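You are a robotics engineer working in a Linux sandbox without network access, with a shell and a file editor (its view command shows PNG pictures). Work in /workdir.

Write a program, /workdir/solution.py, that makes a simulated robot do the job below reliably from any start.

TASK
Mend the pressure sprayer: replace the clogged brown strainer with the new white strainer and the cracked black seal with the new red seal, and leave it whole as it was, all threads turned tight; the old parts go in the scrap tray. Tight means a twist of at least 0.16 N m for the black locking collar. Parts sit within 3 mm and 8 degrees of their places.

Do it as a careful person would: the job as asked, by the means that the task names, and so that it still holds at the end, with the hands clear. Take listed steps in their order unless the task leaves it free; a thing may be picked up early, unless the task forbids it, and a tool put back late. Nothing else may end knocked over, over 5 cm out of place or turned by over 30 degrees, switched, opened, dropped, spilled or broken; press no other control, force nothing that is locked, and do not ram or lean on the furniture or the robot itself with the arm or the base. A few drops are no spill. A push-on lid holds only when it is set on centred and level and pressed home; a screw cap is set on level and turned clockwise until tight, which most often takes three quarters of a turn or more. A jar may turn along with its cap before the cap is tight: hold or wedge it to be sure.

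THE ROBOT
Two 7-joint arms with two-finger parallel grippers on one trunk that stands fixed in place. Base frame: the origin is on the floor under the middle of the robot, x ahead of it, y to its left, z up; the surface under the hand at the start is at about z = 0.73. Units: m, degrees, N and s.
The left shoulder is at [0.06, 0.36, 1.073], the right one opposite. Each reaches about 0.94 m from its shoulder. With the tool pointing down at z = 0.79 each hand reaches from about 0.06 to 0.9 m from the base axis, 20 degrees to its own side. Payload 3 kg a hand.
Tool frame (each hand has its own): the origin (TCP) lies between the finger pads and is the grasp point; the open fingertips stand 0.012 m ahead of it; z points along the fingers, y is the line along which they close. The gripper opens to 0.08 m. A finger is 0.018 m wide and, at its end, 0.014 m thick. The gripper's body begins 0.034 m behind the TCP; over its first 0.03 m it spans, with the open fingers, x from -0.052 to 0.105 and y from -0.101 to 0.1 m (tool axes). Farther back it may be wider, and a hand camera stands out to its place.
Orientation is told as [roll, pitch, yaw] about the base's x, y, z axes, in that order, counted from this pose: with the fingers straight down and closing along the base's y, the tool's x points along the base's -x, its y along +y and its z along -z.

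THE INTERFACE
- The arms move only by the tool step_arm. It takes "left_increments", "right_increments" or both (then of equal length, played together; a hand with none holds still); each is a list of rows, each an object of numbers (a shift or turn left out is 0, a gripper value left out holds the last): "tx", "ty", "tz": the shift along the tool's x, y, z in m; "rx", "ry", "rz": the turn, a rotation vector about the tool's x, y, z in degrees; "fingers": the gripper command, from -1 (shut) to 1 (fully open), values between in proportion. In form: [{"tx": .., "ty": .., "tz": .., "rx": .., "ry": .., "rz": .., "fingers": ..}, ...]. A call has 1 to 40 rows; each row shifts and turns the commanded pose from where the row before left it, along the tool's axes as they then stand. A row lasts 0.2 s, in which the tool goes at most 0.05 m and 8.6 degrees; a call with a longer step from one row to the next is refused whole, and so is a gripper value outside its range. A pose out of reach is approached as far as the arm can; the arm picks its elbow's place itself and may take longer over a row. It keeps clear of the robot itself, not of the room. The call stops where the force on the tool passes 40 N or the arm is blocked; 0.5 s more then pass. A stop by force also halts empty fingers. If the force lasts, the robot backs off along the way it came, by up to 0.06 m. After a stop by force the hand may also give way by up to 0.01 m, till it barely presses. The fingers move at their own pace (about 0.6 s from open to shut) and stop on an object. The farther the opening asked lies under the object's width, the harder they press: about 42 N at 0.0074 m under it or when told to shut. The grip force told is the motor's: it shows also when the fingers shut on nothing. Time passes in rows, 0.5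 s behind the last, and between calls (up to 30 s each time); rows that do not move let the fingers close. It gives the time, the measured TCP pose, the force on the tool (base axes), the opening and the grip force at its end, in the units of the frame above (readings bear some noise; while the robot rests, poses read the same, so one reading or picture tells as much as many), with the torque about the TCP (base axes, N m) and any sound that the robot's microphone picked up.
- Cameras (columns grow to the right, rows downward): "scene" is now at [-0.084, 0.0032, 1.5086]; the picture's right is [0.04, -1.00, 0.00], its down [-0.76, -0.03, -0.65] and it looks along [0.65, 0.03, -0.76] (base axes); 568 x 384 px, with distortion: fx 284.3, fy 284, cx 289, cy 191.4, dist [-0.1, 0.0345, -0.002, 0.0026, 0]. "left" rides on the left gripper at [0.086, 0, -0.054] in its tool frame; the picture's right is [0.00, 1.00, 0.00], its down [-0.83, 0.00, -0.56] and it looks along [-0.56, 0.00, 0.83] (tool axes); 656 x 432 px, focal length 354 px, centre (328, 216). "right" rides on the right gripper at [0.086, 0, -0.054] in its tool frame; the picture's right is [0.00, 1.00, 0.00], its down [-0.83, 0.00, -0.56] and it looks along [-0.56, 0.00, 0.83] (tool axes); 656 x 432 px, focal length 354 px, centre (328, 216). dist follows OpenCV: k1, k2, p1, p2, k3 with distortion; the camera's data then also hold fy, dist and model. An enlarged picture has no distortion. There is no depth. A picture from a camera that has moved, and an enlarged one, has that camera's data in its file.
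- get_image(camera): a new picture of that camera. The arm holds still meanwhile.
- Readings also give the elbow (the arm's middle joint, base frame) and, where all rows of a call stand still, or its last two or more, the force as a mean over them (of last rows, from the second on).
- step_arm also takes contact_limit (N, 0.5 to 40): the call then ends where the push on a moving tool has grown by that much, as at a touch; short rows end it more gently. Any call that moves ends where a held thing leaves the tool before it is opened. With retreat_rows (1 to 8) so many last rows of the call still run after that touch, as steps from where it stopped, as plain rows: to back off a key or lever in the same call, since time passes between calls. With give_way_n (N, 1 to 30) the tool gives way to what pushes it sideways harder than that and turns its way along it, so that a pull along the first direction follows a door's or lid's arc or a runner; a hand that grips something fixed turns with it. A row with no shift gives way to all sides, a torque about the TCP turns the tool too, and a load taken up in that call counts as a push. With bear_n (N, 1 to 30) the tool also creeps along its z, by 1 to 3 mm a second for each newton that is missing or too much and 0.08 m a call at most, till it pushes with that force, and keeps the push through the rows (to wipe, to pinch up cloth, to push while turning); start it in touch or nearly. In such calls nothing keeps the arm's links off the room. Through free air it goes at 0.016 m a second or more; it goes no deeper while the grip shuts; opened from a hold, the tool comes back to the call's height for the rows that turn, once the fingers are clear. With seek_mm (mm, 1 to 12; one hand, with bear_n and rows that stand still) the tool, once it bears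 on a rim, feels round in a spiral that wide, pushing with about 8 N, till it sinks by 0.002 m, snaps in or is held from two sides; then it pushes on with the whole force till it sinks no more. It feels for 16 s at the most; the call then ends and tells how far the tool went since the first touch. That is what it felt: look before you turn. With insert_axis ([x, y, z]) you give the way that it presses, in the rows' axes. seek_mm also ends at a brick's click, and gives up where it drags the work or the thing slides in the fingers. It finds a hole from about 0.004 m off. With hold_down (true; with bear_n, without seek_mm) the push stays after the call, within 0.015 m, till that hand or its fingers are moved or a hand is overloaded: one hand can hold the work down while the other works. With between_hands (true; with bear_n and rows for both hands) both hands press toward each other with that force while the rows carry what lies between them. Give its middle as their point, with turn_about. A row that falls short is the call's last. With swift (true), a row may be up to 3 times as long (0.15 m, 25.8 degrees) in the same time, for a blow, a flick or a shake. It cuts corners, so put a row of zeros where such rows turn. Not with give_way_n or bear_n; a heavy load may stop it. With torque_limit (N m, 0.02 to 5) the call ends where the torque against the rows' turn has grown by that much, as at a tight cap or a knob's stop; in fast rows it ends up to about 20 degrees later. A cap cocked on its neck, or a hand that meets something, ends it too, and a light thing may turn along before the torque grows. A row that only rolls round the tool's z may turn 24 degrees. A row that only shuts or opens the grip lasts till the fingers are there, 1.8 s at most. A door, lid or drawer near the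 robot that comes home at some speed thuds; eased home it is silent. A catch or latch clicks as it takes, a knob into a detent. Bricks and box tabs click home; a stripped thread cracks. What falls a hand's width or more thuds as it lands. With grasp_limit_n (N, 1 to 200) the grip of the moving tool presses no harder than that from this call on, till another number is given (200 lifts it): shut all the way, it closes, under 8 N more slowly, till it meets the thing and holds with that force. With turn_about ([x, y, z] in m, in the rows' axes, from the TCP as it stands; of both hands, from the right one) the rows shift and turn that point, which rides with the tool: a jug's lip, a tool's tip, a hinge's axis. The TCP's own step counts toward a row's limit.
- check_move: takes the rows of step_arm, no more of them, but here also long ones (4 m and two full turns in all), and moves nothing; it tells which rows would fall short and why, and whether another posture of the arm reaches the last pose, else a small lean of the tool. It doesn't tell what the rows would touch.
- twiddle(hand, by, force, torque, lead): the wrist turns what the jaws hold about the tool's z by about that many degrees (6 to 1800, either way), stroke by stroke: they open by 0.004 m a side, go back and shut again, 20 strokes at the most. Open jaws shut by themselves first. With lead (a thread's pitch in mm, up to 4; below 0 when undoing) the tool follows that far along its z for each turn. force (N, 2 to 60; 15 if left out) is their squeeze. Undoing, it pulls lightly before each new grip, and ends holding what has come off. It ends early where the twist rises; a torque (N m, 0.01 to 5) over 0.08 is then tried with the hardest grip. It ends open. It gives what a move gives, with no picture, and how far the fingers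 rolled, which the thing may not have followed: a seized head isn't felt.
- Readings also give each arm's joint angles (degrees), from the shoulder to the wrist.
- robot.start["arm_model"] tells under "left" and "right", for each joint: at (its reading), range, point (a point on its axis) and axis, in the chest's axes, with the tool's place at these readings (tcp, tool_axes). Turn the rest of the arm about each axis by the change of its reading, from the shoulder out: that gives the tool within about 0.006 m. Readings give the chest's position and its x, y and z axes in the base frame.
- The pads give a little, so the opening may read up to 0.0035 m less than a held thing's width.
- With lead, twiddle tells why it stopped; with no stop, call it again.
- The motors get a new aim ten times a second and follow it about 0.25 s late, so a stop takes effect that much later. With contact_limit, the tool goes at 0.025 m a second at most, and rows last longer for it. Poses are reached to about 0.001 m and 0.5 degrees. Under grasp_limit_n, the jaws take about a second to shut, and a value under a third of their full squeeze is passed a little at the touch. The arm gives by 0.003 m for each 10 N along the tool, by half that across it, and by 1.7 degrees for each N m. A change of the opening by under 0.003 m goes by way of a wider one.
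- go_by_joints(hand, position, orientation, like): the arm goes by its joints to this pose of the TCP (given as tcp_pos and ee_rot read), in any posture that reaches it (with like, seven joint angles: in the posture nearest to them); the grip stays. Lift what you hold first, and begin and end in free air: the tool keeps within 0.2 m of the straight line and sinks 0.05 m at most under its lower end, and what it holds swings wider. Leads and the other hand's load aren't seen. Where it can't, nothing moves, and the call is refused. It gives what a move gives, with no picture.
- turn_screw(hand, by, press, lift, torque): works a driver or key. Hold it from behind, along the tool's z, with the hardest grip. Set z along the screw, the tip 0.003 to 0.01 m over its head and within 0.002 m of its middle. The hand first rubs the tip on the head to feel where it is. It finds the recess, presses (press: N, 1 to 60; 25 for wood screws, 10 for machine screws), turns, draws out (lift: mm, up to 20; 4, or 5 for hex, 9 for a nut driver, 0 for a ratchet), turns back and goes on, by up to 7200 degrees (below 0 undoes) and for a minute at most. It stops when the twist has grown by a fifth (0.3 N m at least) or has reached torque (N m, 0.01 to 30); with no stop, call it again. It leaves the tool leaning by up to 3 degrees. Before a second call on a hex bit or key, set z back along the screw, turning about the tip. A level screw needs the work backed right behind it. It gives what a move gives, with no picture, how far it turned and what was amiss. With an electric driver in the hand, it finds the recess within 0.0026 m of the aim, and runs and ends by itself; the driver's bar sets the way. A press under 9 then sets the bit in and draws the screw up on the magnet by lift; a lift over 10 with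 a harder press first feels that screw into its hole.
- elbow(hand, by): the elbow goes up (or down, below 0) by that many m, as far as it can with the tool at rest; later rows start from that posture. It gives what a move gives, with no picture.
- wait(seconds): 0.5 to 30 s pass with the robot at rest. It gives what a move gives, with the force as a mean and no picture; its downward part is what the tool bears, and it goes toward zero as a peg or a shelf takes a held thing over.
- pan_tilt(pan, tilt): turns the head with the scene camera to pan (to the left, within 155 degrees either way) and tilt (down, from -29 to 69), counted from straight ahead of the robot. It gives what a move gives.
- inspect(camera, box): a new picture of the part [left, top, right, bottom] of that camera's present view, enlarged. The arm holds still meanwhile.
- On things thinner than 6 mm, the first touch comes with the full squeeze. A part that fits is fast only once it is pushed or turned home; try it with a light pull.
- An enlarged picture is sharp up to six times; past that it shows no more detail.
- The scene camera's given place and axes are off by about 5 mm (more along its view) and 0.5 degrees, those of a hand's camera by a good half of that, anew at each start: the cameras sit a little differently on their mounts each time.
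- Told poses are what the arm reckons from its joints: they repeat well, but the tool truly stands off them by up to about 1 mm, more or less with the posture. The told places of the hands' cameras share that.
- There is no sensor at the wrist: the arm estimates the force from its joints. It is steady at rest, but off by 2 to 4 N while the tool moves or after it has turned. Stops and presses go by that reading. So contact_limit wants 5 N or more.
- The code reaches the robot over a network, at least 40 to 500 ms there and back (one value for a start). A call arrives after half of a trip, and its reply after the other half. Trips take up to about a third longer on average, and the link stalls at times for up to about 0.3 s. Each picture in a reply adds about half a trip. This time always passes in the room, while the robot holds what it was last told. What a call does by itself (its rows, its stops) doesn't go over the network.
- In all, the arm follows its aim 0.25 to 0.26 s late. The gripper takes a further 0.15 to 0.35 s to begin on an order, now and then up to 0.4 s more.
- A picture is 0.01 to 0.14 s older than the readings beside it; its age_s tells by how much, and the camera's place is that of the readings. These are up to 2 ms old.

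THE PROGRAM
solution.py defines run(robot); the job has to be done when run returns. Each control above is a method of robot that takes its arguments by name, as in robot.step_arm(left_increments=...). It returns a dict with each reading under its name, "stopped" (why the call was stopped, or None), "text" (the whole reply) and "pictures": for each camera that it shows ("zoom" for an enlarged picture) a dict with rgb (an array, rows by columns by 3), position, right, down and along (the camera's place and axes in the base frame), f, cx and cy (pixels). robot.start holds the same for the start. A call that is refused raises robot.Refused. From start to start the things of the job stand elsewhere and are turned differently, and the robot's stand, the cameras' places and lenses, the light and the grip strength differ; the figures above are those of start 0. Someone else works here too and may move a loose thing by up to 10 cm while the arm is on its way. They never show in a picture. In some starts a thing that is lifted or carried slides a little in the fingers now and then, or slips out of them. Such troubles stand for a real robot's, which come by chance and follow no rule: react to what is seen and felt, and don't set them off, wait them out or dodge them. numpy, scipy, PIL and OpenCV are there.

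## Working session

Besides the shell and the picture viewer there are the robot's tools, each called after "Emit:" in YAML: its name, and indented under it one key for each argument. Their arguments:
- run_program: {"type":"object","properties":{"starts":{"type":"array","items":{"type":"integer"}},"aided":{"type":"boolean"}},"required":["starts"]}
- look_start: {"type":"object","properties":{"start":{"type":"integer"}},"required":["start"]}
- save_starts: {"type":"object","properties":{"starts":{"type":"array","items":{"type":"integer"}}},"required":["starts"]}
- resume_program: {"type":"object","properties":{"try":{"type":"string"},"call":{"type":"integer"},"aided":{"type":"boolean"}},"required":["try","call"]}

Start 0 reads:
time_s: 0.0
left_tcp_pos: [0.5638, 0.2511, 1.1412]
left_ee_rot: [0.0, 0.0, 0.0]
left_ft_force: [0.0, 0.0, 0.0]
left_wrist_torque: [0.0, 0.0, 0.0]
left_gripper_width: 0.08
left_grasp_force: 0.0
left_joint angles: [5.9, -8.1, 5.9, 117.4, 0.9, 70.6, 11.5]
left_elbow: [0.096, 0.348, 1.3971]
right_tcp_pos: [0.6129, -0.272, 1.1252]
right_ee_rot: [0.0, 0.0, 0.0]
right_ft_force: [0.0, 0.0, 0.0]
right_wrist_torque: [0.0, 0.0, 0.0]
right_gripper_width: 0.08
right_grasp_force: 0.0
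right_joint angles: [5.1, 0.1, 3.9, 110.3, 0.0, 69.6, 9.0]
right_elbow: [0.1419, -0.3471, 1.389]
chest position: [0.0, -0.0001, 1.0729]
chest axes: [[1.0, -0.0004, 0.0], [0.0004, 1.0, 0.0], [0.0, 0.0, 1.0]]
head pan, tilt: [2.3, 49.2]
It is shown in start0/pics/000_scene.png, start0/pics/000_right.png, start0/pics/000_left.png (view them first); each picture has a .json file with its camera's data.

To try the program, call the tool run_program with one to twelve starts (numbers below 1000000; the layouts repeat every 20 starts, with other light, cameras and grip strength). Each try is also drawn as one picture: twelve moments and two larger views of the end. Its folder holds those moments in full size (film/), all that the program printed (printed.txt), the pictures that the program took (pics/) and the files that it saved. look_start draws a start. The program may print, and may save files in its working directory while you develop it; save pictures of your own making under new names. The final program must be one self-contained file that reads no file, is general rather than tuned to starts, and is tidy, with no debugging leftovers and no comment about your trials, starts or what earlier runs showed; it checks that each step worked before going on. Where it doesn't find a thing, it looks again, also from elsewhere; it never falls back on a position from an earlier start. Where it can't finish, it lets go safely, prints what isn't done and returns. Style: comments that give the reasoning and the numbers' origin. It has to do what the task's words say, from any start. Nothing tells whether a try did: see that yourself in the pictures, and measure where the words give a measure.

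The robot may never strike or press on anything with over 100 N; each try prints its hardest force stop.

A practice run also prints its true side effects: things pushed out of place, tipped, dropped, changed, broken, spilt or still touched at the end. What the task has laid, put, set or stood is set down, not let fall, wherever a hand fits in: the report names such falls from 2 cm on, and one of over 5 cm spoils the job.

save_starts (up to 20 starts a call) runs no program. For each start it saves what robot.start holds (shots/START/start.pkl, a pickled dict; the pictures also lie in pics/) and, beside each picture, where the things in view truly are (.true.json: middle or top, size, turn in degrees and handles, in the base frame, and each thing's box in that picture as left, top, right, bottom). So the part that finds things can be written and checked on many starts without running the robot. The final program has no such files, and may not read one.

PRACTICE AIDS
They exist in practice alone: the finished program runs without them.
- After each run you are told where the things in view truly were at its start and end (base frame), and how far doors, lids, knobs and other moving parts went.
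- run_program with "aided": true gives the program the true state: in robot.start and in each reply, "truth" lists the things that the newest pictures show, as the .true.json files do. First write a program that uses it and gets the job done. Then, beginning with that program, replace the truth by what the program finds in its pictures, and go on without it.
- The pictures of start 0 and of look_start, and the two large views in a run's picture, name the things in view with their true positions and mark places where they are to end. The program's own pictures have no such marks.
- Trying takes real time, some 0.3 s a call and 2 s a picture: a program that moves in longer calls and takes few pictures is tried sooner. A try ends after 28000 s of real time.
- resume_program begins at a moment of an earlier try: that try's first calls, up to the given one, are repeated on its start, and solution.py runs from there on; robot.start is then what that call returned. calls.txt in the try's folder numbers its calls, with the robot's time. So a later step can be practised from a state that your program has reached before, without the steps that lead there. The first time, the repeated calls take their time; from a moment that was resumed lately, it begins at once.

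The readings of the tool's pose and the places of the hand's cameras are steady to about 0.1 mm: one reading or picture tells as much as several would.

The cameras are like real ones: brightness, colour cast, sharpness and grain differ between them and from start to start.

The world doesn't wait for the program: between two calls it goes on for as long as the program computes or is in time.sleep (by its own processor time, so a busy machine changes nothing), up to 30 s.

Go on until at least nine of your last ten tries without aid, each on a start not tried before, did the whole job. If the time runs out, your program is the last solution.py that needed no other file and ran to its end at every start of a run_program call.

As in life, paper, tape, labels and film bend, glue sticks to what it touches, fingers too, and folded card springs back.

```bash
cd /workdir && ls -laR . | head -50 && cat start0/pics/*.json; nproc; free -g; python3 -V
```

```text
.:
total 16
drwxr-xr-x  4 agent agent 4096 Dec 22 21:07 .
drwxr-xr-x 22 root  root  4096 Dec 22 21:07 ..
drwxr-xr-x  2 agent agent 4096 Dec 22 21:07 pics
drwxr-xr-x  3 agent agent 4096 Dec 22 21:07 start0

./pics:
total 8
drwxr-xr-x 2 agent agent 4096 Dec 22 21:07 .
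drwxr-xr-x 4 agent agent 4096 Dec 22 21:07 ..

./start0:
total 12
drwxr-xr-x 3 agent agent 4096 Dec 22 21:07 .
drwxr-xr-x 4 agent agent 4096 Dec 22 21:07 ..
drwxr-xr-x 2 agent agent 4096 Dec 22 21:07 pics

./start0/pics:
total 1060
drwxr-xr-x 2 agent agent   4096 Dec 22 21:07 .
drwxr-xr-x 3 agent agent   4096 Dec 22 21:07 ..
-rw-r--r-- 1 agent agent    195 Jan  1  1970 000_left.json
-rw-r--r-- 1 agent agent 395159 Jan  1  1970 000_left.png
-rw-r--r-- 1 agent agent    193 Jan  1  1970 000_right.json
-rw-r--r-- 1 agent agent 333077 Jan  1  1970 000_right.png
-rw-r--r-- 1 agent agent    271 Jan  1  1970 000_scene.json
-rw-r--r-- 1 agent agent 331697 Jan  1  1970 000_scene.png
{"position": [0.4777, 0.2519, 1.1961], "right": [0.0001, 1.0, -0.0019], "down": [0.8266, 0.001, 0.5628], "along": [0.5628, -0.0017, -0.8266], "f": 354.4, "cx": 328.0, "cy": 216.0, "age_s": 0.107}{"position": [0.5257, -0.2706, 1.179], "right": [0.0003, 1.0, -0.0004], "down": [0.8269, 0.0, 0.5623], "along": [0.5623, -0.0006, -0.8269], "f": 354.4, "cx": 328.0, "cy": 216.0, "age_s": 0.109}{"position": [-0.084, 0.0032, 1.5086], "right": [0.0398, -0.9992, 0.0], "down": [-0.7559, -0.0301, -0.654], "along": [0.6535, 0.026, -0.7565], "f": 284.3, "cx": 289.0, "cy": 191.4, "fy": 284.0, "dist": [-0.1, 0.0345, -0.002, 0.0026, 0], "model": "radial", "age_s": 0.084}2
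               total        used        free      shared  buff/cache   available
Mem:               3           0           3           0           0           3
Swap:              0           0           0
Python 3.13.15
```

View /workdir/start0/pics/000_scene.png

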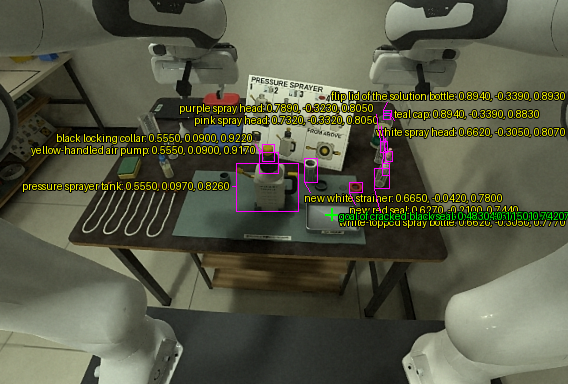

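View /workdir/start0/pics/000_right.png

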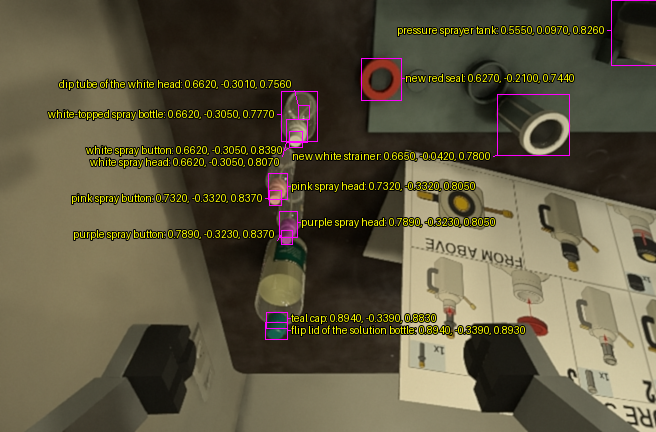

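View /workdir/start0/pics/000_left.png

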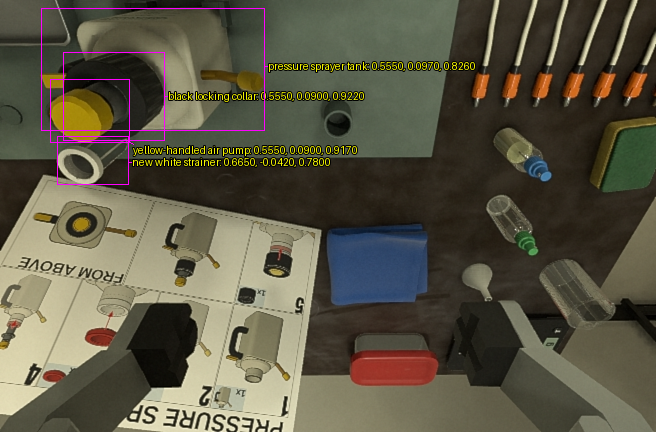

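Emit:
save_starts:
  starts: [0,1,2,3,4,5,6,7,8,9,10,11,12,13,14,15,16,17,18,19]

```text
shots/0: start.pkl, pics/000_scene.true.json, pics/000_right.true.json, pics/000_left.true.json
shots/1: start.pkl, pics/000_scene.true.json, pics/000_right.true.json, pics/000_left.true.json
shots/2: start.pkl, pics/000_scene.true.json, pics/000_right.true.json, pics/000_left.true.json
shots/3: start.pkl, pics/000_scene.true.json, pics/000_right.true.json, pics/000_left.true.json
shots/4: start.pkl, pics/000_scene.true.json, pics/000_right.true.json, pics/000_left.true.json
shots/5: start.pkl, pics/000_scene.true.json, pics/000_right.true.json, pics/000_left.true.json
shots/6: start.pkl, pics/000_scene.true.json, pics/000_right.true.json, pics/000_left.true.json
shots/7: start.pkl, pics/000_scene.true.json, pics/000_right.true.json, pics/000_left.true.json
shots/8: start.pkl, pics/000_scene.true.json, pics/000_right.true.json, pics/000_left.true.json
shots/9: start.pkl, pics/000_scene.true.json, pics/000_right.true.json, pics/000_left.true.json
shots/10: start.pkl, pics/000_scene.true.json, pics/000_right.true.json, pics/000_left.true.json
shots/11: start.pkl, pics/000_scene.true.json, pics/000_right.true.json, pics/000_left.true.json
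shots/12: start.pkl, pics/000_scene.true.json, pics/000_right.true.json, pics/000_left.true.json
shots/13: start.pkl, pics/000_scene.true.json, pics/000_right.true.json, pics/000_left.true.json
shots/14: start.pkl, pics/000_scene.true.json, pics/000_right.true.json, pics/000_left.true.json
shots/15: start.pkl, pics/000_scene.true.json, pics/000_right.true.json, pics/000_left.true.json
shots/16: start.pkl, pics/000_scene.true.json, pics/000_right.true.json, pics/000_left.true.json
shots/17: start.pkl, pics/000_scene.true.json, pics/000_right.true.json, pics/000_left.true.json
shots/18: start.pkl, pics/000_scene.true.json, pics/000_right.true.json, pics/000_left.true.json
shots/19: start.pkl, pics/000_scene.true.json, pics/000_right.true.json, pics/000_left.true.json
```

```bash
cd /workdir && ls shots/0 shots/0/pics; cat shots/0/pics/000_scene.true.json; python3 -c "
import pickle
d=pickle.load(open('shots/0/start.pkl','rb'))
for k,v in d.items():
    if k=='pictures':
        for c,p in v.items(): print(c,{a:(b.shape if a=='rgb' else b) for a,b in p.items()})
    else: print(k,repr(v))
"
```

```text
shots/0:
pics
start.pkl

shots/0/pics:
000_left.json
000_left.png
000_left.true.json
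000_right.json
000_right.png
000_right.true.json
000_scene.json
000_scene.png
000_scene.true.json
{"time_s": 0.0, "things": [{"name": "new white strainer", "centre": [0.665, -0.042, 0.78], "size": [0.046, 0.046, 0.085], "yaw": 158.0, "tilt": 0, "foot_top_z": [0.738, 0.823], "box": [304, 158, 317, 182]}, {"name": "new red seal", "centre": [0.627, -0.21, 0.744], "size": [0.046, 0.046, 0.012], "yaw": -49.0, "tilt": 0, "foot_top_z": [0.738, 0.75], "box": [349, 182, 362, 192]}, {"name": "yellow-handled air pump", "centre": [0.555, 0.09, 0.917], "size": [0.046, 0.046, 0.126], "yaw": -90.0, "tilt": 0, "foot_top_z": [0.854, 0.98], "box": [262, 144, 274, 161]}, {"name": "black locking collar", "centre": [0.555, 0.09, 0.922], "size": [0.057, 0.057, 0.037], "yaw": -90.0, "tilt": 0, "foot_top_z": [0.903, 0.94], "box": [259, 152, 278, 173]}, {"name": "scrap tray", "top": [0.483, -0.115, 0.742], "size": [0.164, 0.114], "yaw": -90.0}, {"name": "white spray button", "centre": [0.662, -0.305, 0.839], "handles": [[0.662, -0.305, 0.845]], "moves": "slides", "axis": [0.0, 0.0, -1.0], "now": -0.0, "shut_open": [0.0, 0.005]}, {"name": "white spray head", "centre": [0.662, -0.305, 0.807], "size": [0.021, 0.021, 0.051], "yaw": 70.0, "tilt": 0, "foot_top_z": [0.782, 0.833], "box": [382, 163, 389, 175]}, {"name": "pink spray button", "centre": [0.732, -0.332, 0.837], "handles": [[0.732, -0.332, 0.843]], "moves": "slides", "axis": [0.0, 0.0, -1.0], "now": -0.0, "shut_open": [0.0, 0.005]}, {"name": "pink spray head", "centre": [0.732, -0.332, 0.805], "size": [0.021, 0.021, 0.051], "yaw": -140.0, "tilt": 0, "foot_top_z": [0.78, 0.831], "box": [385, 151, 392, 161]}, {"name": "purple spray button", "centre": [0.789, -0.323, 0.837], "handles": [[0.789, -0.323, 0.843]], "moves": "slides", "axis": [0.0,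 0.0, -1.0], "now": -0.0, "shut_open": [0.0, 0.005]}, {"name": "purple spray head", "centre": [0.789, -0.323, 0.805], "size": [0.021, 0.021, 0.051], "yaw": -30.0, "tilt": 0, "foot_top_z": [0.78, 0.831], "box": [380, 141, 387, 152]}, {"name": "white-topped spray bottle", "centre": [0.662, -0.305, 0.777], "size": [0.038, 0.038, 0.094], "yaw": 70.0, "tilt": 0, "foot_top_z": [0.73, 0.824], "box": [374, 168, 389, 188]}, {"name": "pressure sprayer tank", "centre": [0.555, 0.097, 0.826], "size": [0.199, 0.092, 0.176], "yaw": -90.0, "tilt": 0, "foot_top_z": [0.738, 0.914], "box": [236, 163, 298, 211]}, {"name": "flip lid of the solution bottle", "centre": [0.894, -0.339, 0.893], "handles": [[0.899, -0.326, 0.89]], "moves": "turns", "axis": [0.94, -0.34, 0.0], "pivot": [0.89, -0.351, 0.888], "now": -0.0, "shut_open": [0.0, 150.0], "box": [383, 110, 391, 115]}, {"name": "dip tube of the white head", "centre": [0.662, -0.301, 0.756], "moves": "turns", "axis": [0.98, 0.17, 0.0], "pivot": [0.662, -0.305, 0.782], "now": -0.1, "shut_open": [-32.0, 32.0]}, {"name": "teal cap", "centre": [0.894, -0.339, 0.883], "size": [0.026, 0.026, 0.02], "yaw": 160.0, "tilt": 0, "foot_top_z": [0.873, 0.893], "box": [383, 113, 390, 119]}]}stopped None
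text 'time_s: 0.0\nleft_tcp_pos: [0.5638, 0.2511, 1.1412]\nleft_ee_rot: [0.0, 0.0, 0.0]\nleft_ft_force: [0.0, 0.0, 0.0]\nleft_wrist_torque: [0.0, 0.0, 0.0]\nleft_gripper_width: 0.08\nleft_grasp_force: 0.0\nleft_joint angles: [5.9, -8.1, 5.9, 117.4, 0.9, 70.6, 11.5]\nleft_elbow: [0.096, 0.348, 1.3971]\nright_tcp_pos: [0.6129, -0.272, 1.1252]\nright_ee_rot: [0.0, 0.0, 0.0]\nright_ft_force: [0.0, 0.0, 0.0]\nright_wrist_torque: [0.0, 0.0, 0.0]\nright_gripper_width: 0.08\nright_grasp_force: 0.0\nright_joint angles: [5.1, 0.1, 3.9, 110.3, 0.0, 69.6, 9.0]\nright_elbow: [0.1419, -0.3471, 1.389]\nchest position: [0.0, -0.0001, 1.0729]\nchest axes: [[1.0, -0.0004, 0.0], [0.0004, 1.0, 0.0], [0.0, 0.0, 1.0]]\nhead pan, tilt: [2.3, 49.2]'
time_s 0.0
left_tcp_pos [0.5638, 0.2511, 1.1412]
left_ee_rot [0.0, 0.0, 0.0]
left_ft_force [0.0, 0.0, 0.0]
left_wrist_torque [0.0, 0.0, 0.0]
left_gripper_width 0.08
left_grasp_force 0.0
left_joint angles [5.9, -8.1, 5.9, 117.4, 0.9, 70.6, 11.5]
left_elbow [0.096, 0.348, 1.3971]
right_tcp_pos [0.6129, -0.272, 1.1252]
right_ee_rot [0.0, 0.0, 0.0]
right_ft_force [0.0, 0.0, 0.0]
right_wrist_torque [0.0, 0.0, 0.0]
right_gripper_width 0.08
right_grasp_force 0.0
right_joint angles [5.1, 0.1, 3.9, 110.3, 0.0, 69.6, 9.0]
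right_elbow [0.1419, -0.3471, 1.389]
chest position [0.0, -0.0001, 1.0729]
chest axes [[1.0, -0.0004, 0.0], [0.0004, 1.0, 0.0], [0.0, 0.0, 1.0]]
head pan, tilt [2.3, 49.2]
scene {'position': array([-0.084 ,  0.0032,  1.5086]), 'right': array([ 0.0398, -0.9992,  0.    ]), 'down': array([-0.7559, -0.0301, -0.654 ]), 'along': array([ 0.6535,  0.026 , -0.7565]), 'f': 284.3, 'cx': 289.0, 'cy': 191.4, 'fy': 284.0, 'dist': array([-0.1   ,  0.0345, -0.002 ,  0.0026,  0.    ]), 'model': 'radial', 'age_s': 0.084, 'rgb': (384, 568, 3)}
right {'position': array([ 0.5257, -0.2706,  1.179 ]), 'right': array([ 3.e-04,  1.e+00, -4.e-04]), 'down': array([0.8269, 0.    , 0.5623]), 'along': array([ 5.623e-01, -6.000e-04, -8.269e-01]), 'f': 354.4, 'cx': 328.0, 'cy': 216.0, 'age_s': 0.109, 'rgb': (432, 656, 3)}
left {'position': array([0.4777, 0.2519, 1.1961]), 'right': array([ 1.0e-04,  1.0e+00, -1.9e-03]), 'down': array([0.8266, 0.001 , 0.5628]), 'along': array([ 0.5628, -0.0017, -0.8266]), 'f': 354.4, 'cx': 328.0, 'cy': 216.0, 'age_s': 0.107, 'rgb': (432, 656, 3)}
arm_model {'left': {'at': [5.87, -8.06, 5.95, 117.36, 0.93, 70.62, 11.49], 'range': [[-164.0, 164.0], [-99.0, 99.0], [-164.0, 164.0], [6.0, 174.0], [-164.0, 164.0], [-33.0, 179.0], [-209.0, 119.0]], 'point': [[0.06, 0.36, 0.0], [0.06, 0.36, 0.0], [0.0159, 0.3645, 0.3129], [0.0959, 0.3477, 0.3244], [0.4775, 0.269, 0.275], [0.4775, 0.269, 0.275], [0.5638, 0.2515, 0.1681]], 'axis': [[0.0, 0.0, -1.0], [0.1023, 0.9948, 0.0], [0.1394, -0.0143, -0.9901], [0.2038, 0.9789, 0.0145], [-0.9247, 0.1876, 0.3313], [0.1985, 0.9801, -0.0007], [-0.0005, 0.0008, 1.0]], 'slides': [False, False, False, False, False, False, False], 'tcp': [0.5638, 0.2514, 0.0681], 'tool_axes': [[-1.0, -0.0008, -0.0005], [-0.0008, 1.0, -0.0008], [0.0005, -0.0008, -1.0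]]}, 'right': {'at': [5.14, 0.14, 3.93, 110.26, 0.01, 69.6, 9.03], 'range': [[-164.0, 164.0], [-99.0, 99.0], [-164.0, 164.0], [6.0, 174.0], [-164.0, 164.0], [-33.0, 179.0], [-209.0, 119.0]], 'point': [[0.06, -0.36, 0.0], [0.06, -0.36, 0.0], [0.0608, -0.3599, 0.316], [0.1423, -0.3469, 0.3158], [0.5261, -0.2857, 0.2593], [0.5261, -0.2857, 0.2593], [0.6129, -0.2718, 0.1522]], 'axis': [[0.0, 0.0, 1.0], [-0.0895, 0.996, 0.0], [0.0025, 0.0002, 1.0], [-0.1576, 0.9875, 0.0002], [0.9255, 0.1478, -0.3486], [-0.1575, 0.9875, 0.0004], [-0.0002, 0.0004, -1.0]], 'slides': [False, False, False, False, False, False, False], 'tcp': [0.6129, -0.2717, 0.0522], 'tool_axes': [[-1.0, -0.0006, 0.0002], [-0.0006, 1.0, 0.0004], [-0.0002, 0.0004, -1.0]]}}
```

```bash
cd /workdir && python3 -c "
import pickle,numpy as np
from PIL import Image
ims=[]
for s in range(20):
    d=pickle.load(open(f'shots/{s}/start.pkl','rb'))
    ims.append(d['pictures']['scene']['rgb'][40:290,90:490])
for k in range(2):
    rows=[np.hstack(ims[k*10+i*2:k*10+i*2+2]) for i in range(5)]
    Image.fromarray(np.vstack(rows)).resize((1200,1875),Image.LANCZOS).save(f'/tmp/m{k}.png')
"
pip list 2>/dev/null
```

```text
(no output)
```

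View /tmp/m0.png

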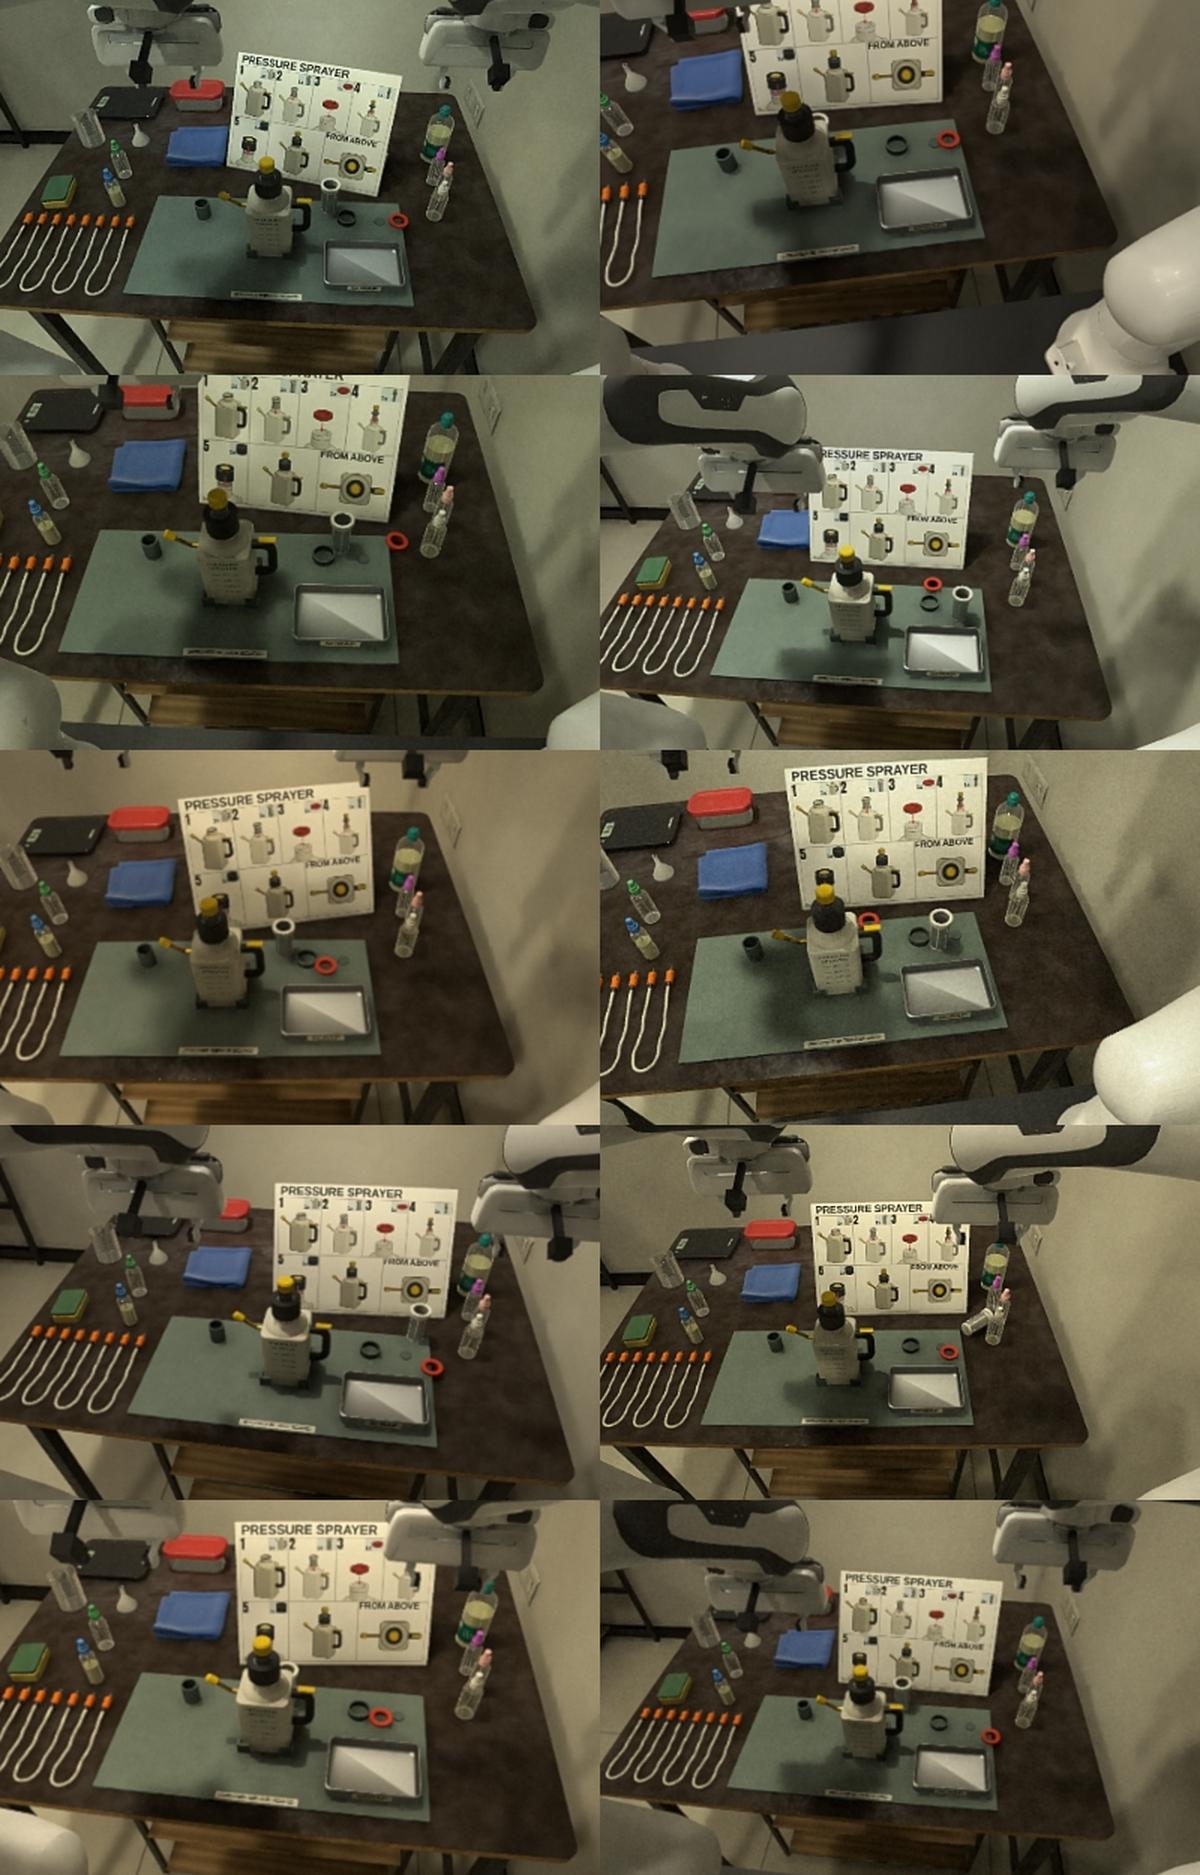

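View /tmp/m1.png

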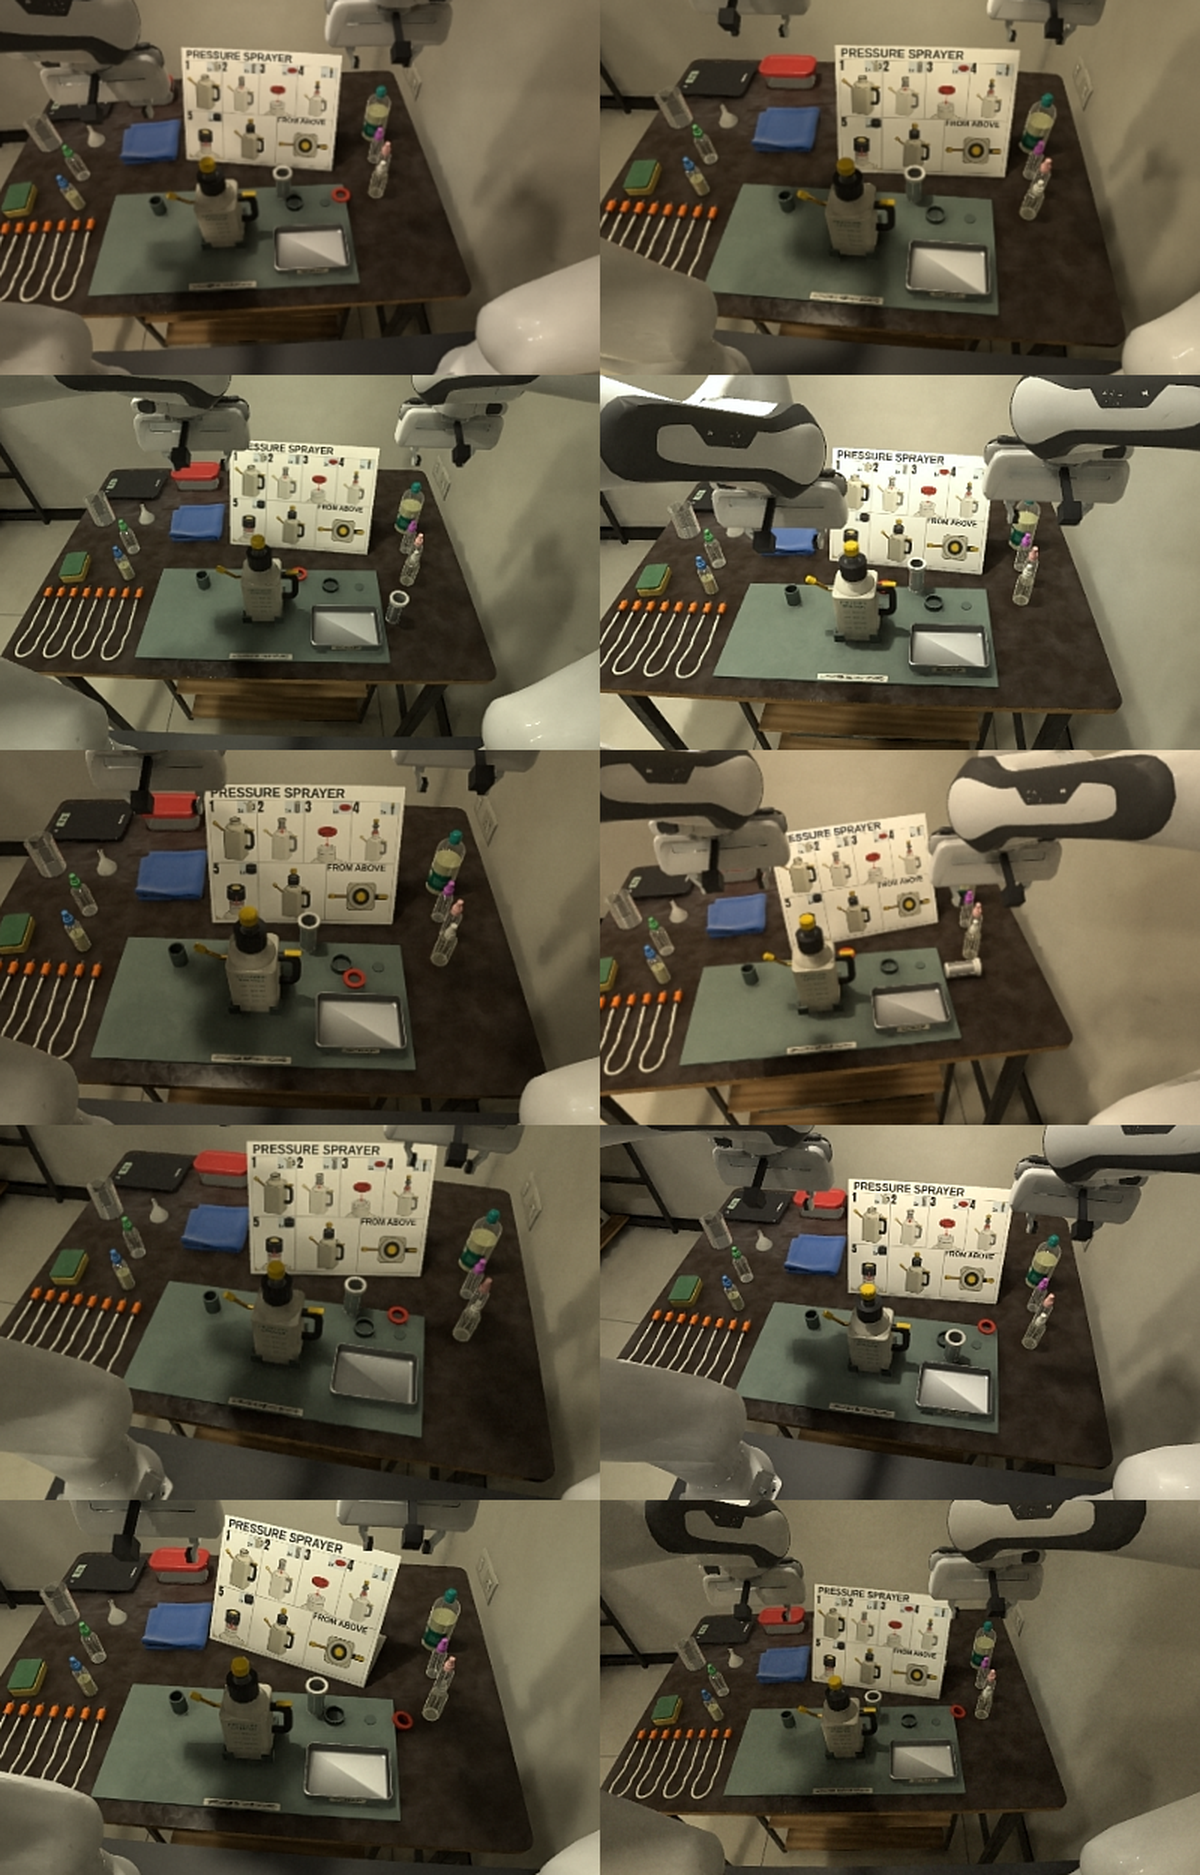

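```bash
cd /workdir && python3 -c "
import json,pickle
N=['pressure sprayer tank','black locking collar','yellow-handled air pump','new white strainer','new red seal','scrap tray']
alln=set()
for s in range(20):
    T={}
    for c in ['scene','left','right']:
        for t in json.load(open(f'shots/{s}/pics/000_{c}.true.json'))['things']: T[t['name']]=t
    d=pickle.load(open(f'shots/{s}/start.pkl','rb'))
    print(s,d['left_tcp_pos'],d['right_tcp_pos'],d['head pan, tilt'],d['chest position'])
    for n in N:
        t=T.get(n)
        if t: print('   ',n,t.get('centre',t.get('top')),t['size'],t['yaw'],t.get('foot_top_z'))
    print('    others',[n for n in T if n not in N])
"
```

```text
0 [0.5638, 0.2511, 1.1412] [0.6129, -0.272, 1.1252] [2.3, 49.2] [0.0, -0.0001, 1.0729]
    pressure sprayer tank [0.555, 0.097, 0.826] [0.199, 0.092, 0.176] -90.0 [0.738, 0.914]
    black locking collar [0.555, 0.09, 0.922] [0.057, 0.057, 0.037] -90.0 [0.903, 0.94]
    yellow-handled air pump [0.555, 0.09, 0.917] [0.046, 0.046, 0.126] -90.0 [0.854, 0.98]
    new white strainer [0.665, -0.042, 0.78] [0.046, 0.046, 0.085] 158.0 [0.738, 0.823]
    new red seal [0.627, -0.21, 0.744] [0.046, 0.046, 0.012] -49.0 [0.738, 0.75]
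    scrap tray [0.483, -0.115, 0.742] [0.164, 0.114] -90.0 None
    others ['white spray button', 'white spray head', 'pink spray button', 'pink spray head', 'purple spray button', 'purple spray head', 'white-topped spray bottle', 'flip lid of the solution bottle', 'dip tube of the white head', 'teal cap']
1 [0.4841, 0.178, 1.0957] [0.5387, -0.1888, 1.172] [-7.9, 60.1] [0.0002, 0.0001, 1.073]
    pressure sprayer tank [0.455, 0.097, 0.826] [0.199, 0.092, 0.176] -90.0 [0.738, 0.914]
    black locking collar [0.455, 0.09, 0.922] [0.057, 0.057, 0.037] -90.0 [0.903, 0.94]
    yellow-handled air pump [0.455, 0.09, 0.917] [0.046, 0.046, 0.126] -90.0 [0.854, 0.98]
    new white strainer [0.547, 0.069, 0.78] [0.046, 0.046, 0.085] -125.0 [0.738, 0.823]
    new red seal [0.53, -0.194, 0.744] [0.046, 0.046, 0.012] -56.0 [0.738, 0.75]
    scrap tray [0.383, -0.115, 0.742] [0.164, 0.114] -90.0 None
    others ['white spray button', 'white spray head', 'sprayer repair board', 'pink spray button', 'purple spray button', 'pink spray head', 'purple spray head', 'flip lid of the solution bottle', 'teal cap', 'white-topped spray bottle']
2 [0.5324, 0.2495, 1.0916] [0.5713, -0.1414, 1.1421] [1.5, 55.9] [-0.0, 0.0, 1.0728]
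    pressure sprayer tank [0.455, 0.147, 0.826] [0.199, 0.092, 0.176] -90.0 [0.738, 0.914]
    black locking collar [0.455, 0.14, 0.922] [0.057, 0.057, 0.037] -90.0 [0.903, 0.94]
    yellow-handled air pump [0.455, 0.14, 0.917] [0.046, 0.046, 0.126] -90.0 [0.854, 0.98]
    new white strainer [0.558, -0.068, 0.78] [0.046, 0.046, 0.085] 123.0 [0.738, 0.823]
    new red seal [0.578, -0.187, 0.738] [0.046, 0.046, 0.012] -105.0 [0.728, 0.747]
    scrap tray [0.383, -0.065, 0.742] [0.164, 0.114] -90.0 None
    others ['white spray button', 'white spray head', 'pink spray button', 'purple spray button', 'pink spray head', 'flip lid of the solution bottle', 'purple spray head', 'teal cap', 'sprayer repair board', 'white-topped spray bottle']
3 [0.4871, 0.2571, 1.097] [0.5878, -0.2283, 1.096] [3.1, 49.5] [-0.0001, -0.0, 1.0729]
    pressure sprayer tank [0.505, 0.147, 0.826] [0.199, 0.092, 0.176] -90.0 [0.738, 0.914]
    black locking collar [0.505, 0.14, 0.922] [0.057, 0.057, 0.037] -90.0 [0.903, 0.94]
    yellow-handled air pump [0.505, 0.14, 0.917] [0.046, 0.046, 0.126] -90.0 [0.854, 0.98]
    new white strainer [0.548, -0.106, 0.78] [0.046, 0.046, 0.085] -74.0 [0.738, 0.823]
    new red seal [0.643, -0.042, 0.744] [0.046, 0.046, 0.012] 76.0 [0.738, 0.75]
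    scrap tray [0.433, -0.065, 0.742] [0.164, 0.114] -90.0 None
    others ['white spray button', 'white spray head', 'pink spray button', 'pink spray head', 'purple spray button', 'purple spray head', 'white-topped spray bottle', 'flip lid of the solution bottle', 'teal cap', 'dip tube of the white head']
4 [0.6279, 0.3085, 1.174] [0.6051, -0.1659, 1.1475] [-0.8, 50.4] [-0.0, -0.0, 1.073]
    black locking collar [0.505, 0.14, 0.922] [0.057, 0.057, 0.037] -90.0 [0.903, 0.94]
    yellow-handled air pump [0.505, 0.14, 0.917] [0.046, 0.046, 0.126] -90.0 [0.854, 0.98]
    new white strainer [0.605, 0.015, 0.78] [0.046, 0.046, 0.085] -43.0 [0.738, 0.823]
    new red seal [0.559, -0.075, 0.744] [0.046, 0.046, 0.012] -45.0 [0.738, 0.75]
    scrap tray [0.433, -0.065, 0.742] [0.164, 0.114] -90.0 None
    others ['white spray button', 'white spray head', 'pink spray button', 'purple spray button', 'pink spray head', 'purple spray head', 'flip lid of the solution bottle', 'teal cap', 'white-topped spray bottle', 'dip tube of the white head', 'pink-topped spray bottle']
5 [0.5764, 0.2004, 1.1378] [0.5988, -0.2872, 1.1411] [-8.3, 54.9] [-0.0, -0.0001, 1.0729]
    pressure sprayer tank [0.455, 0.047, 0.826] [0.199, 0.092, 0.176] -90.0 [0.738, 0.914]
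    black locking collar [0.455, 0.04, 0.922] [0.057, 0.057, 0.037] -90.0 [0.903, 0.94]
    yellow-handled air pump [0.455, 0.04, 0.917] [0.046, 0.046, 0.126] -90.0 [0.854, 0.98]
    new white strainer [0.511, -0.173, 0.78] [0.046, 0.046, 0.085] -143.0 [0.738, 0.823]
    new red seal [0.587, -0.031, 0.744] [0.046, 0.046, 0.012] 75.0 [0.738, 0.75]
    scrap tray [0.383, -0.165, 0.742] [0.164, 0.114] -90.0 None
    others ['white spray button', 'pink spray button', 'white spray head', 'purple spray button', 'flip lid of the solution bottle', 'pink spray head', 'teal cap', 'purple spray head', 'white-topped spray bottle', 'pink-topped spray bottle']
6 [0.5159, 0.3092, 1.1232] [0.5887, -0.2533, 1.0888] [7.4, 45.8] [-0.0, 0.0, 1.0731]
    pressure sprayer tank [0.605, 0.147, 0.826] [0.199, 0.092, 0.176] -90.0 [0.738, 0.914]
    black locking collar [0.605, 0.14, 0.922] [0.057, 0.057, 0.037] -90.0 [0.903, 0.94]
    yellow-handled air pump [0.605, 0.14, 0.917] [0.046, 0.046, 0.126] -90.0 [0.854, 0.98]
    new white strainer [0.742, -0.137, 0.78] [0.046, 0.046, 0.085] -13.0 [0.738, 0.823]
    new red seal [0.643, -0.169, 0.744] [0.046, 0.046, 0.012] -141.0 [0.738, 0.75]
    scrap tray [0.533, -0.065, 0.742] [0.164, 0.114] -90.0 None
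    others ['white spray button', 'white spray head', 'pink spray button', 'pink spray head', 'white-topped spray bottle', 'dip tube of the white head', 'purple spray button', 'purple spray head', 'pink-topped spray bottle', 'dip tube of the pink head']
7 [0.5827, 0.2432, 1.1573] [0.5342, -0.1596, 1.125] [0.1, 48.2] [-0.0001, -0.0001, 1.0731]
    pressure sprayer tank [0.555, 0.147, 0.826] [0.199, 0.092, 0.176] -90.0 [0.738, 0.914]
    black locking collar [0.555, 0.14, 0.922] [0.057, 0.057, 0.037] -90.0 [0.903, 0.94]
    yellow-handled air pump [0.555, 0.14, 0.917] [0.046, 0.046, 0.126] -90.0 [0.854, 0.98]
    new white strainer [0.708, -0.218, 0.751] [0.046, 0.046, 0.085] -145.0 [0.722, 0.781]
    new red seal [0.604, -0.132, 0.744] [0.046, 0.046, 0.012] 47.0 [0.738, 0.75]
    scrap tray [0.483, -0.065, 0.753] [0.17, 0.12, 0.03] -90.0 [0.738, 0.768]
    others ['white spray button', 'white spray head', 'pink spray button', 'pink spray head', 'white-topped spray bottle', 'dip tube of the white head', 'purple spray button', 'purple spray head', 'pink-topped spray bottle']
8 [0.4393, 0.309, 1.1658] [0.551, -0.1339, 1.0857] [6.8, 50.8] [-0.0002, 0.0, 1.073]
    black locking collar [0.505, 0.14, 0.922] [0.057, 0.057, 0.037] -90.0 [0.903, 0.94]
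    yellow-handled air pump [0.505, 0.14, 0.917] [0.046, 0.046, 0.126] -90.0 [0.854, 0.98]
    new white strainer [0.603, 0.116, 0.78] [0.046, 0.046, 0.085] 10.0 [0.738, 0.823]
    new red seal [0.566, -0.079, 0.744] [0.046, 0.046, 0.012] -77.0 [0.738, 0.75]
    scrap tray [0.433, -0.065, 0.753] [0.17, 0.12, 0.03] -90.0 [0.738, 0.768]
    others ['white spray button', 'white spray head', 'pink spray button', 'pink spray head', 'purple spray button', 'white-topped spray bottle', 'purple spray head', 'dip tube of the white head', 'pink-topped spray bottle', 'flip lid of the solution bottle']
9 [0.4904, 0.2839, 1.0932] [0.5265, -0.1846, 1.1774] [5.3, 50.1] [0.0001, 0.0, 1.073]
    pressure sprayer tank [0.505, 0.147, 0.826] [0.199, 0.092, 0.176] -90.0 [0.738, 0.914]
    black locking collar [0.505, 0.14, 0.922] [0.057, 0.057, 0.037] -90.0 [0.903, 0.94]
    yellow-handled air pump [0.505, 0.14, 0.917] [0.046, 0.046, 0.126] -90.0 [0.854, 0.98]
    new white strainer [0.639, 0.065, 0.78] [0.046, 0.046, 0.085] -146.0 [0.738, 0.823]
    new red seal [0.545, -0.164, 0.744] [0.046, 0.046, 0.012] 38.0 [0.738, 0.75]
    scrap tray [0.433, -0.065, 0.742] [0.164, 0.114] -90.0 None
    others ['white spray button', 'white spray head', 'sprayer repair board', 'pink spray button', 'blue spray button', 'pink spray head', 'blue spray head', 'purple spray button', 'orange hose coupling', 'white-topped spray bottle']
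10 [0.4813, 0.2764, 1.0854] [0.5188, -0.1909, 1.1421] [-3.8, 54.6] [0.0, 0.0001, 1.0731]
    pressure sprayer tank [0.455, 0.147, 0.826] [0.199, 0.092, 0.176] -90.0 [0.738, 0.914]
    black locking collar [0.455, 0.14, 0.922] [0.057, 0.057, 0.037] -90.0 [0.903, 0.94]
    yellow-handled air pump [0.455, 0.14, 0.917] [0.046, 0.046, 0.126] -90.0 [0.854, 0.98]
    new white strainer [0.565, -0.008, 0.78] [0.046, 0.046, 0.085] 178.0 [0.738, 0.823]
    new red seal [0.548, -0.157, 0.744] [0.046, 0.046, 0.012] -39.0 [0.738, 0.75]
    scrap tray [0.383, -0.065, 0.742] [0.164, 0.114] -90.0 None
    others ['white spray button', 'white spray head', 'pink spray button', 'pink spray head', 'purple spray button', 'purple spray head', 'sprayer repair board', 'blue spray button', 'white-topped spray bottle', 'flip lid of the solution bottle']
11 [0.5723, 0.3097, 1.1337] [0.6553, -0.1967, 1.0956] [4.7, 54.5] [0.0, 0.0002, 1.0729]
    black locking collar [0.405, 0.14, 0.922] [0.057, 0.057, 0.037] -90.0 [0.903, 0.94]
    yellow-handled air pump [0.405, 0.14, 0.917] [0.046, 0.046, 0.126] -90.0 [0.854, 0.98]
    new white strainer [0.536, 0.019, 0.78] [0.046, 0.046, 0.085] -8.0 [0.738, 0.823]
    new red seal [0.502, 0.146, 0.744] [0.046, 0.046, 0.012] 136.0 [0.738, 0.75]
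    scrap tray [0.333, -0.065, 0.742] [0.164, 0.114] -90.0 None
    others ['flip lid of the solution bottle', 'teal cap', 'purple spray button', 'pink spray button', 'purple spray head', 'pink spray head', 'white spray head', 'solution bottle', 'purple-topped spray bottle', 'pink-topped spray bottle', 'dip tube of the purple head']
12 [0.5428, 0.1915, 1.1323] [0.6184, -0.2912, 1.1038] [0.8, 51.3] [0.0, -0.0001, 1.0732]
    pressure sprayer tank [0.505, 0.097, 0.826] [0.199, 0.092, 0.176] -90.0 [0.738, 0.914]
    black locking collar [0.505, 0.09, 0.922] [0.057, 0.057, 0.037] -90.0 [0.903, 0.94]
    yellow-handled air pump [0.505, 0.09, 0.917] [0.046, 0.046, 0.126] -90.0 [0.854, 0.98]
    new white strainer [0.48, -0.246, 0.772] [0.046, 0.046, 0.085] -103.0 [0.73, 0.815]
    new red seal [0.619, 0.003, 0.744] [0.046, 0.046, 0.012] 125.0 [0.738, 0.75]
    scrap tray [0.433, -0.115, 0.742] [0.164, 0.114] -90.0 None
    others ['white spray button', 'pink spray button', 'white spray head', 'pink spray head', 'purple spray button', 'purple spray head', 'flip lid of the solution bottle', 'teal cap', 'white-topped spray bottle', 'pink-topped spray bottle']
13 [0.4724, 0.2145, 1.0883] [0.4886, -0.1863, 1.1322] [2.8, 45.4] [-0.0001, -0.0, 1.073]
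    pressure sprayer tank [0.605, 0.147, 0.826] [0.199, 0.092, 0.176] -90.0 [0.738, 0.914]
    black locking collar [0.605, 0.14, 0.922] [0.057, 0.057, 0.037] -90.0 [0.903, 0.94]
    yellow-handled air pump [0.605, 0.14, 0.917] [0.046, 0.046, 0.126] -90.0 [0.854, 0.98]
    new white strainer [0.739, 0.009, 0.78] [0.046, 0.046, 0.085] -47.0 [0.738, 0.823]
    new red seal [0.732, 0.089, 0.744] [0.046, 0.046, 0.012] 128.0 [0.738, 0.75]
    scrap tray [0.533, -0.065, 0.753] [0.17, 0.12, 0.03] -90.0 [0.738, 0.768]
    others ['white spray button', 'sprayer repair board', 'white spray head', 'pink spray button', 'white-topped spray bottle', 'pink spray head', 'dip tube of the white head']
14 [0.519, 0.2212, 1.1] [0.525, -0.2185, 1.1437] [1.3, 54.8] [-0.0, 0.0001, 1.0729]
    pressure sprayer tank [0.405, 0.097, 0.826] [0.199, 0.092, 0.176] -90.0 [0.738, 0.914]
    black locking collar [0.405, 0.09, 0.922] [0.057, 0.057, 0.037] -90.0 [0.903, 0.94]
    yellow-handled air pump [0.405, 0.09, 0.917] [0.046, 0.046, 0.126] -90.0 [0.854, 0.98]
    new white strainer [0.534, -0.012, 0.78] [0.046, 0.046, 0.085] -70.0 [0.738, 0.823]
    new red seal [0.443, -0.111, 0.744] [0.046, 0.046, 0.012] 65.0 [0.738, 0.75]
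    scrap tray [0.333, -0.115, 0.742] [0.164, 0.114] -90.0 None
    others ['white spray button', 'pink spray button', 'white spray head', 'purple spray button', 'pink spray head', 'flip lid of the solution bottle', 'purple spray head', 'teal cap', 'blue spray button', 'white-topped spray bottle']
15 [0.5337, 0.1874, 1.1198] [0.4621, -0.2252, 1.1077] [-7.1, 46.8] [0.0002, 0.0, 1.0731]
    pressure sprayer tank [0.605, 0.097, 0.826] [0.199, 0.092, 0.176] -90.0 [0.738, 0.914]
    black locking collar [0.605, 0.09, 0.922] [0.057, 0.057, 0.037] -90.0 [0.903, 0.94]
    yellow-handled air pump [0.605, 0.09, 0.917] [0.046, 0.046, 0.126] -90.0 [0.854, 0.98]
    new white strainer [0.644, -0.266, 0.751] [0.046, 0.046, 0.085] 5.0 [0.717, 0.785]
    new red seal [0.736, 0.023, 0.744] [0.046, 0.046, 0.012] 157.0 [0.738, 0.75]
    scrap tray [0.533, -0.115, 0.753] [0.17, 0.12, 0.03] -90.0 [0.738, 0.768]
    others ['white spray button', 'white spray head', 'sprayer repair board', 'white-topped spray bottle', 'pink spray button', 'dip tube of the white head', 'pink spray head']
16 [0.4893, 0.2733, 1.1858] [0.5559, -0.1058, 1.1126] [10.5, 56.3] [-0.0001, 0.0002, 1.0731]
    black locking collar [0.405, 0.14, 0.922] [0.057, 0.057, 0.037] -90.0 [0.903, 0.94]
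    yellow-handled air pump [0.405, 0.14, 0.917] [0.046, 0.046, 0.126] -90.0 [0.854, 0.98]
    new white strainer [0.534, -0.001, 0.78] [0.046, 0.046, 0.085] 164.0 [0.738, 0.823]
    new red seal [0.529, -0.107, 0.744] [0.046, 0.046, 0.012] -80.0 [0.738, 0.75]
    scrap tray [0.356, -0.066, 0.742] [0.164, 0.114] 91.0 None
    others ['white spray button', 'pink spray button', 'white spray head', 'purple spray button', 'pink spray head', 'flip lid of the solution bottle', 'purple spray head', 'teal cap', 'white-topped spray bottle', 'pressure sprayer leaflet', 'dip tube of the white head']
17 [0.4715, 0.3037, 1.114] [0.4898, -0.1968, 1.0991] [7.9, 56.2] [0.0, 0.0, 1.073]
    pressure sprayer tank [0.405, 0.147, 0.826] [0.199, 0.092, 0.176] -90.0 [0.738, 0.914]
    black locking collar [0.405, 0.14, 0.922] [0.057, 0.057, 0.037] -90.0 [0.903, 0.94]
    yellow-handled air pump [0.405, 0.14, 0.917] [0.046, 0.046, 0.126] -90.0 [0.854, 0.98]
    new white strainer [0.432, -0.052, 0.78] [0.046, 0.046, 0.085] 88.0 [0.738, 0.823]
    new red seal [0.537, -0.139, 0.744] [0.046, 0.046, 0.012] 90.0 [0.738, 0.75]
    scrap tray [0.333, -0.065, 0.742] [0.164, 0.114] -90.0 None
    others ['white spray button', 'white spray head', 'pink spray button', 'pink spray head', 'purple spray button', 'purple spray head', 'white-topped spray bottle', 'flip lid of the solution bottle', 'teal cap', 'dip tube of the white head']
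18 [0.4536, 0.2489, 1.152] [0.5352, -0.107, 1.1332] [3.9, 54.7] [0.0001, 0.0, 1.0732]
    pressure sprayer tank [0.405, 0.147, 0.826] [0.199, 0.092, 0.176] -90.0 [0.738, 0.914]
    black locking collar [0.405, 0.14, 0.922] [0.057, 0.057, 0.037] -90.0 [0.903, 0.94]
    yellow-handled air pump [0.405, 0.14, 0.917] [0.046, 0.046, 0.126] -90.0 [0.854, 0.98]
    new white strainer [0.5, 0.008, 0.78] [0.046, 0.046, 0.085] -12.0 [0.738, 0.823]
    new red seal [0.482, -0.186, 0.74] [0.046, 0.046, 0.012] 162.0 [0.726, 0.754]
    scrap tray [0.333, -0.065, 0.742] [0.164, 0.114] -90.0 None
    others ['white spray button', 'white spray head', 'pink spray button', 'purple spray button', 'pink spray head', 'flip lid of the solution bottle', 'purple spray head', 'teal cap', 'white-topped spray bottle', 'dip tube of the white head']
19 [0.5766, 0.2829, 1.1034] [0.5117, -0.163, 1.1431] [-1.1, 50.2] [-0.0, -0.0001, 1.073]
    pressure sprayer tank [0.505, 0.147, 0.826] [0.199, 0.092, 0.176] -90.0 [0.738, 0.914]
    black locking collar [0.505, 0.14, 0.922] [0.057, 0.057, 0.037] -90.0 [0.903, 0.94]
    yellow-handled air pump [0.505, 0.14, 0.917] [0.046, 0.046, 0.126] -90.0 [0.854, 0.98]
    new white strainer [0.607, 0.065, 0.78] [0.046, 0.046, 0.085] -75.0 [0.738, 0.823]
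    new red seal [0.615, -0.182, 0.741] [0.046, 0.046, 0.012] -180.0 [0.728, 0.753]
    scrap tray [0.433, -0.065, 0.742] [0.164, 0.114] -90.0 None
    others ['white spray button', 'white spray head', 'pink spray button', 'blue spray button', 'pink spray head', 'blue spray head', 'purple spray button', 'white-topped spray bottle', 'sprayer repair board', 'dip tube of the white head']
```

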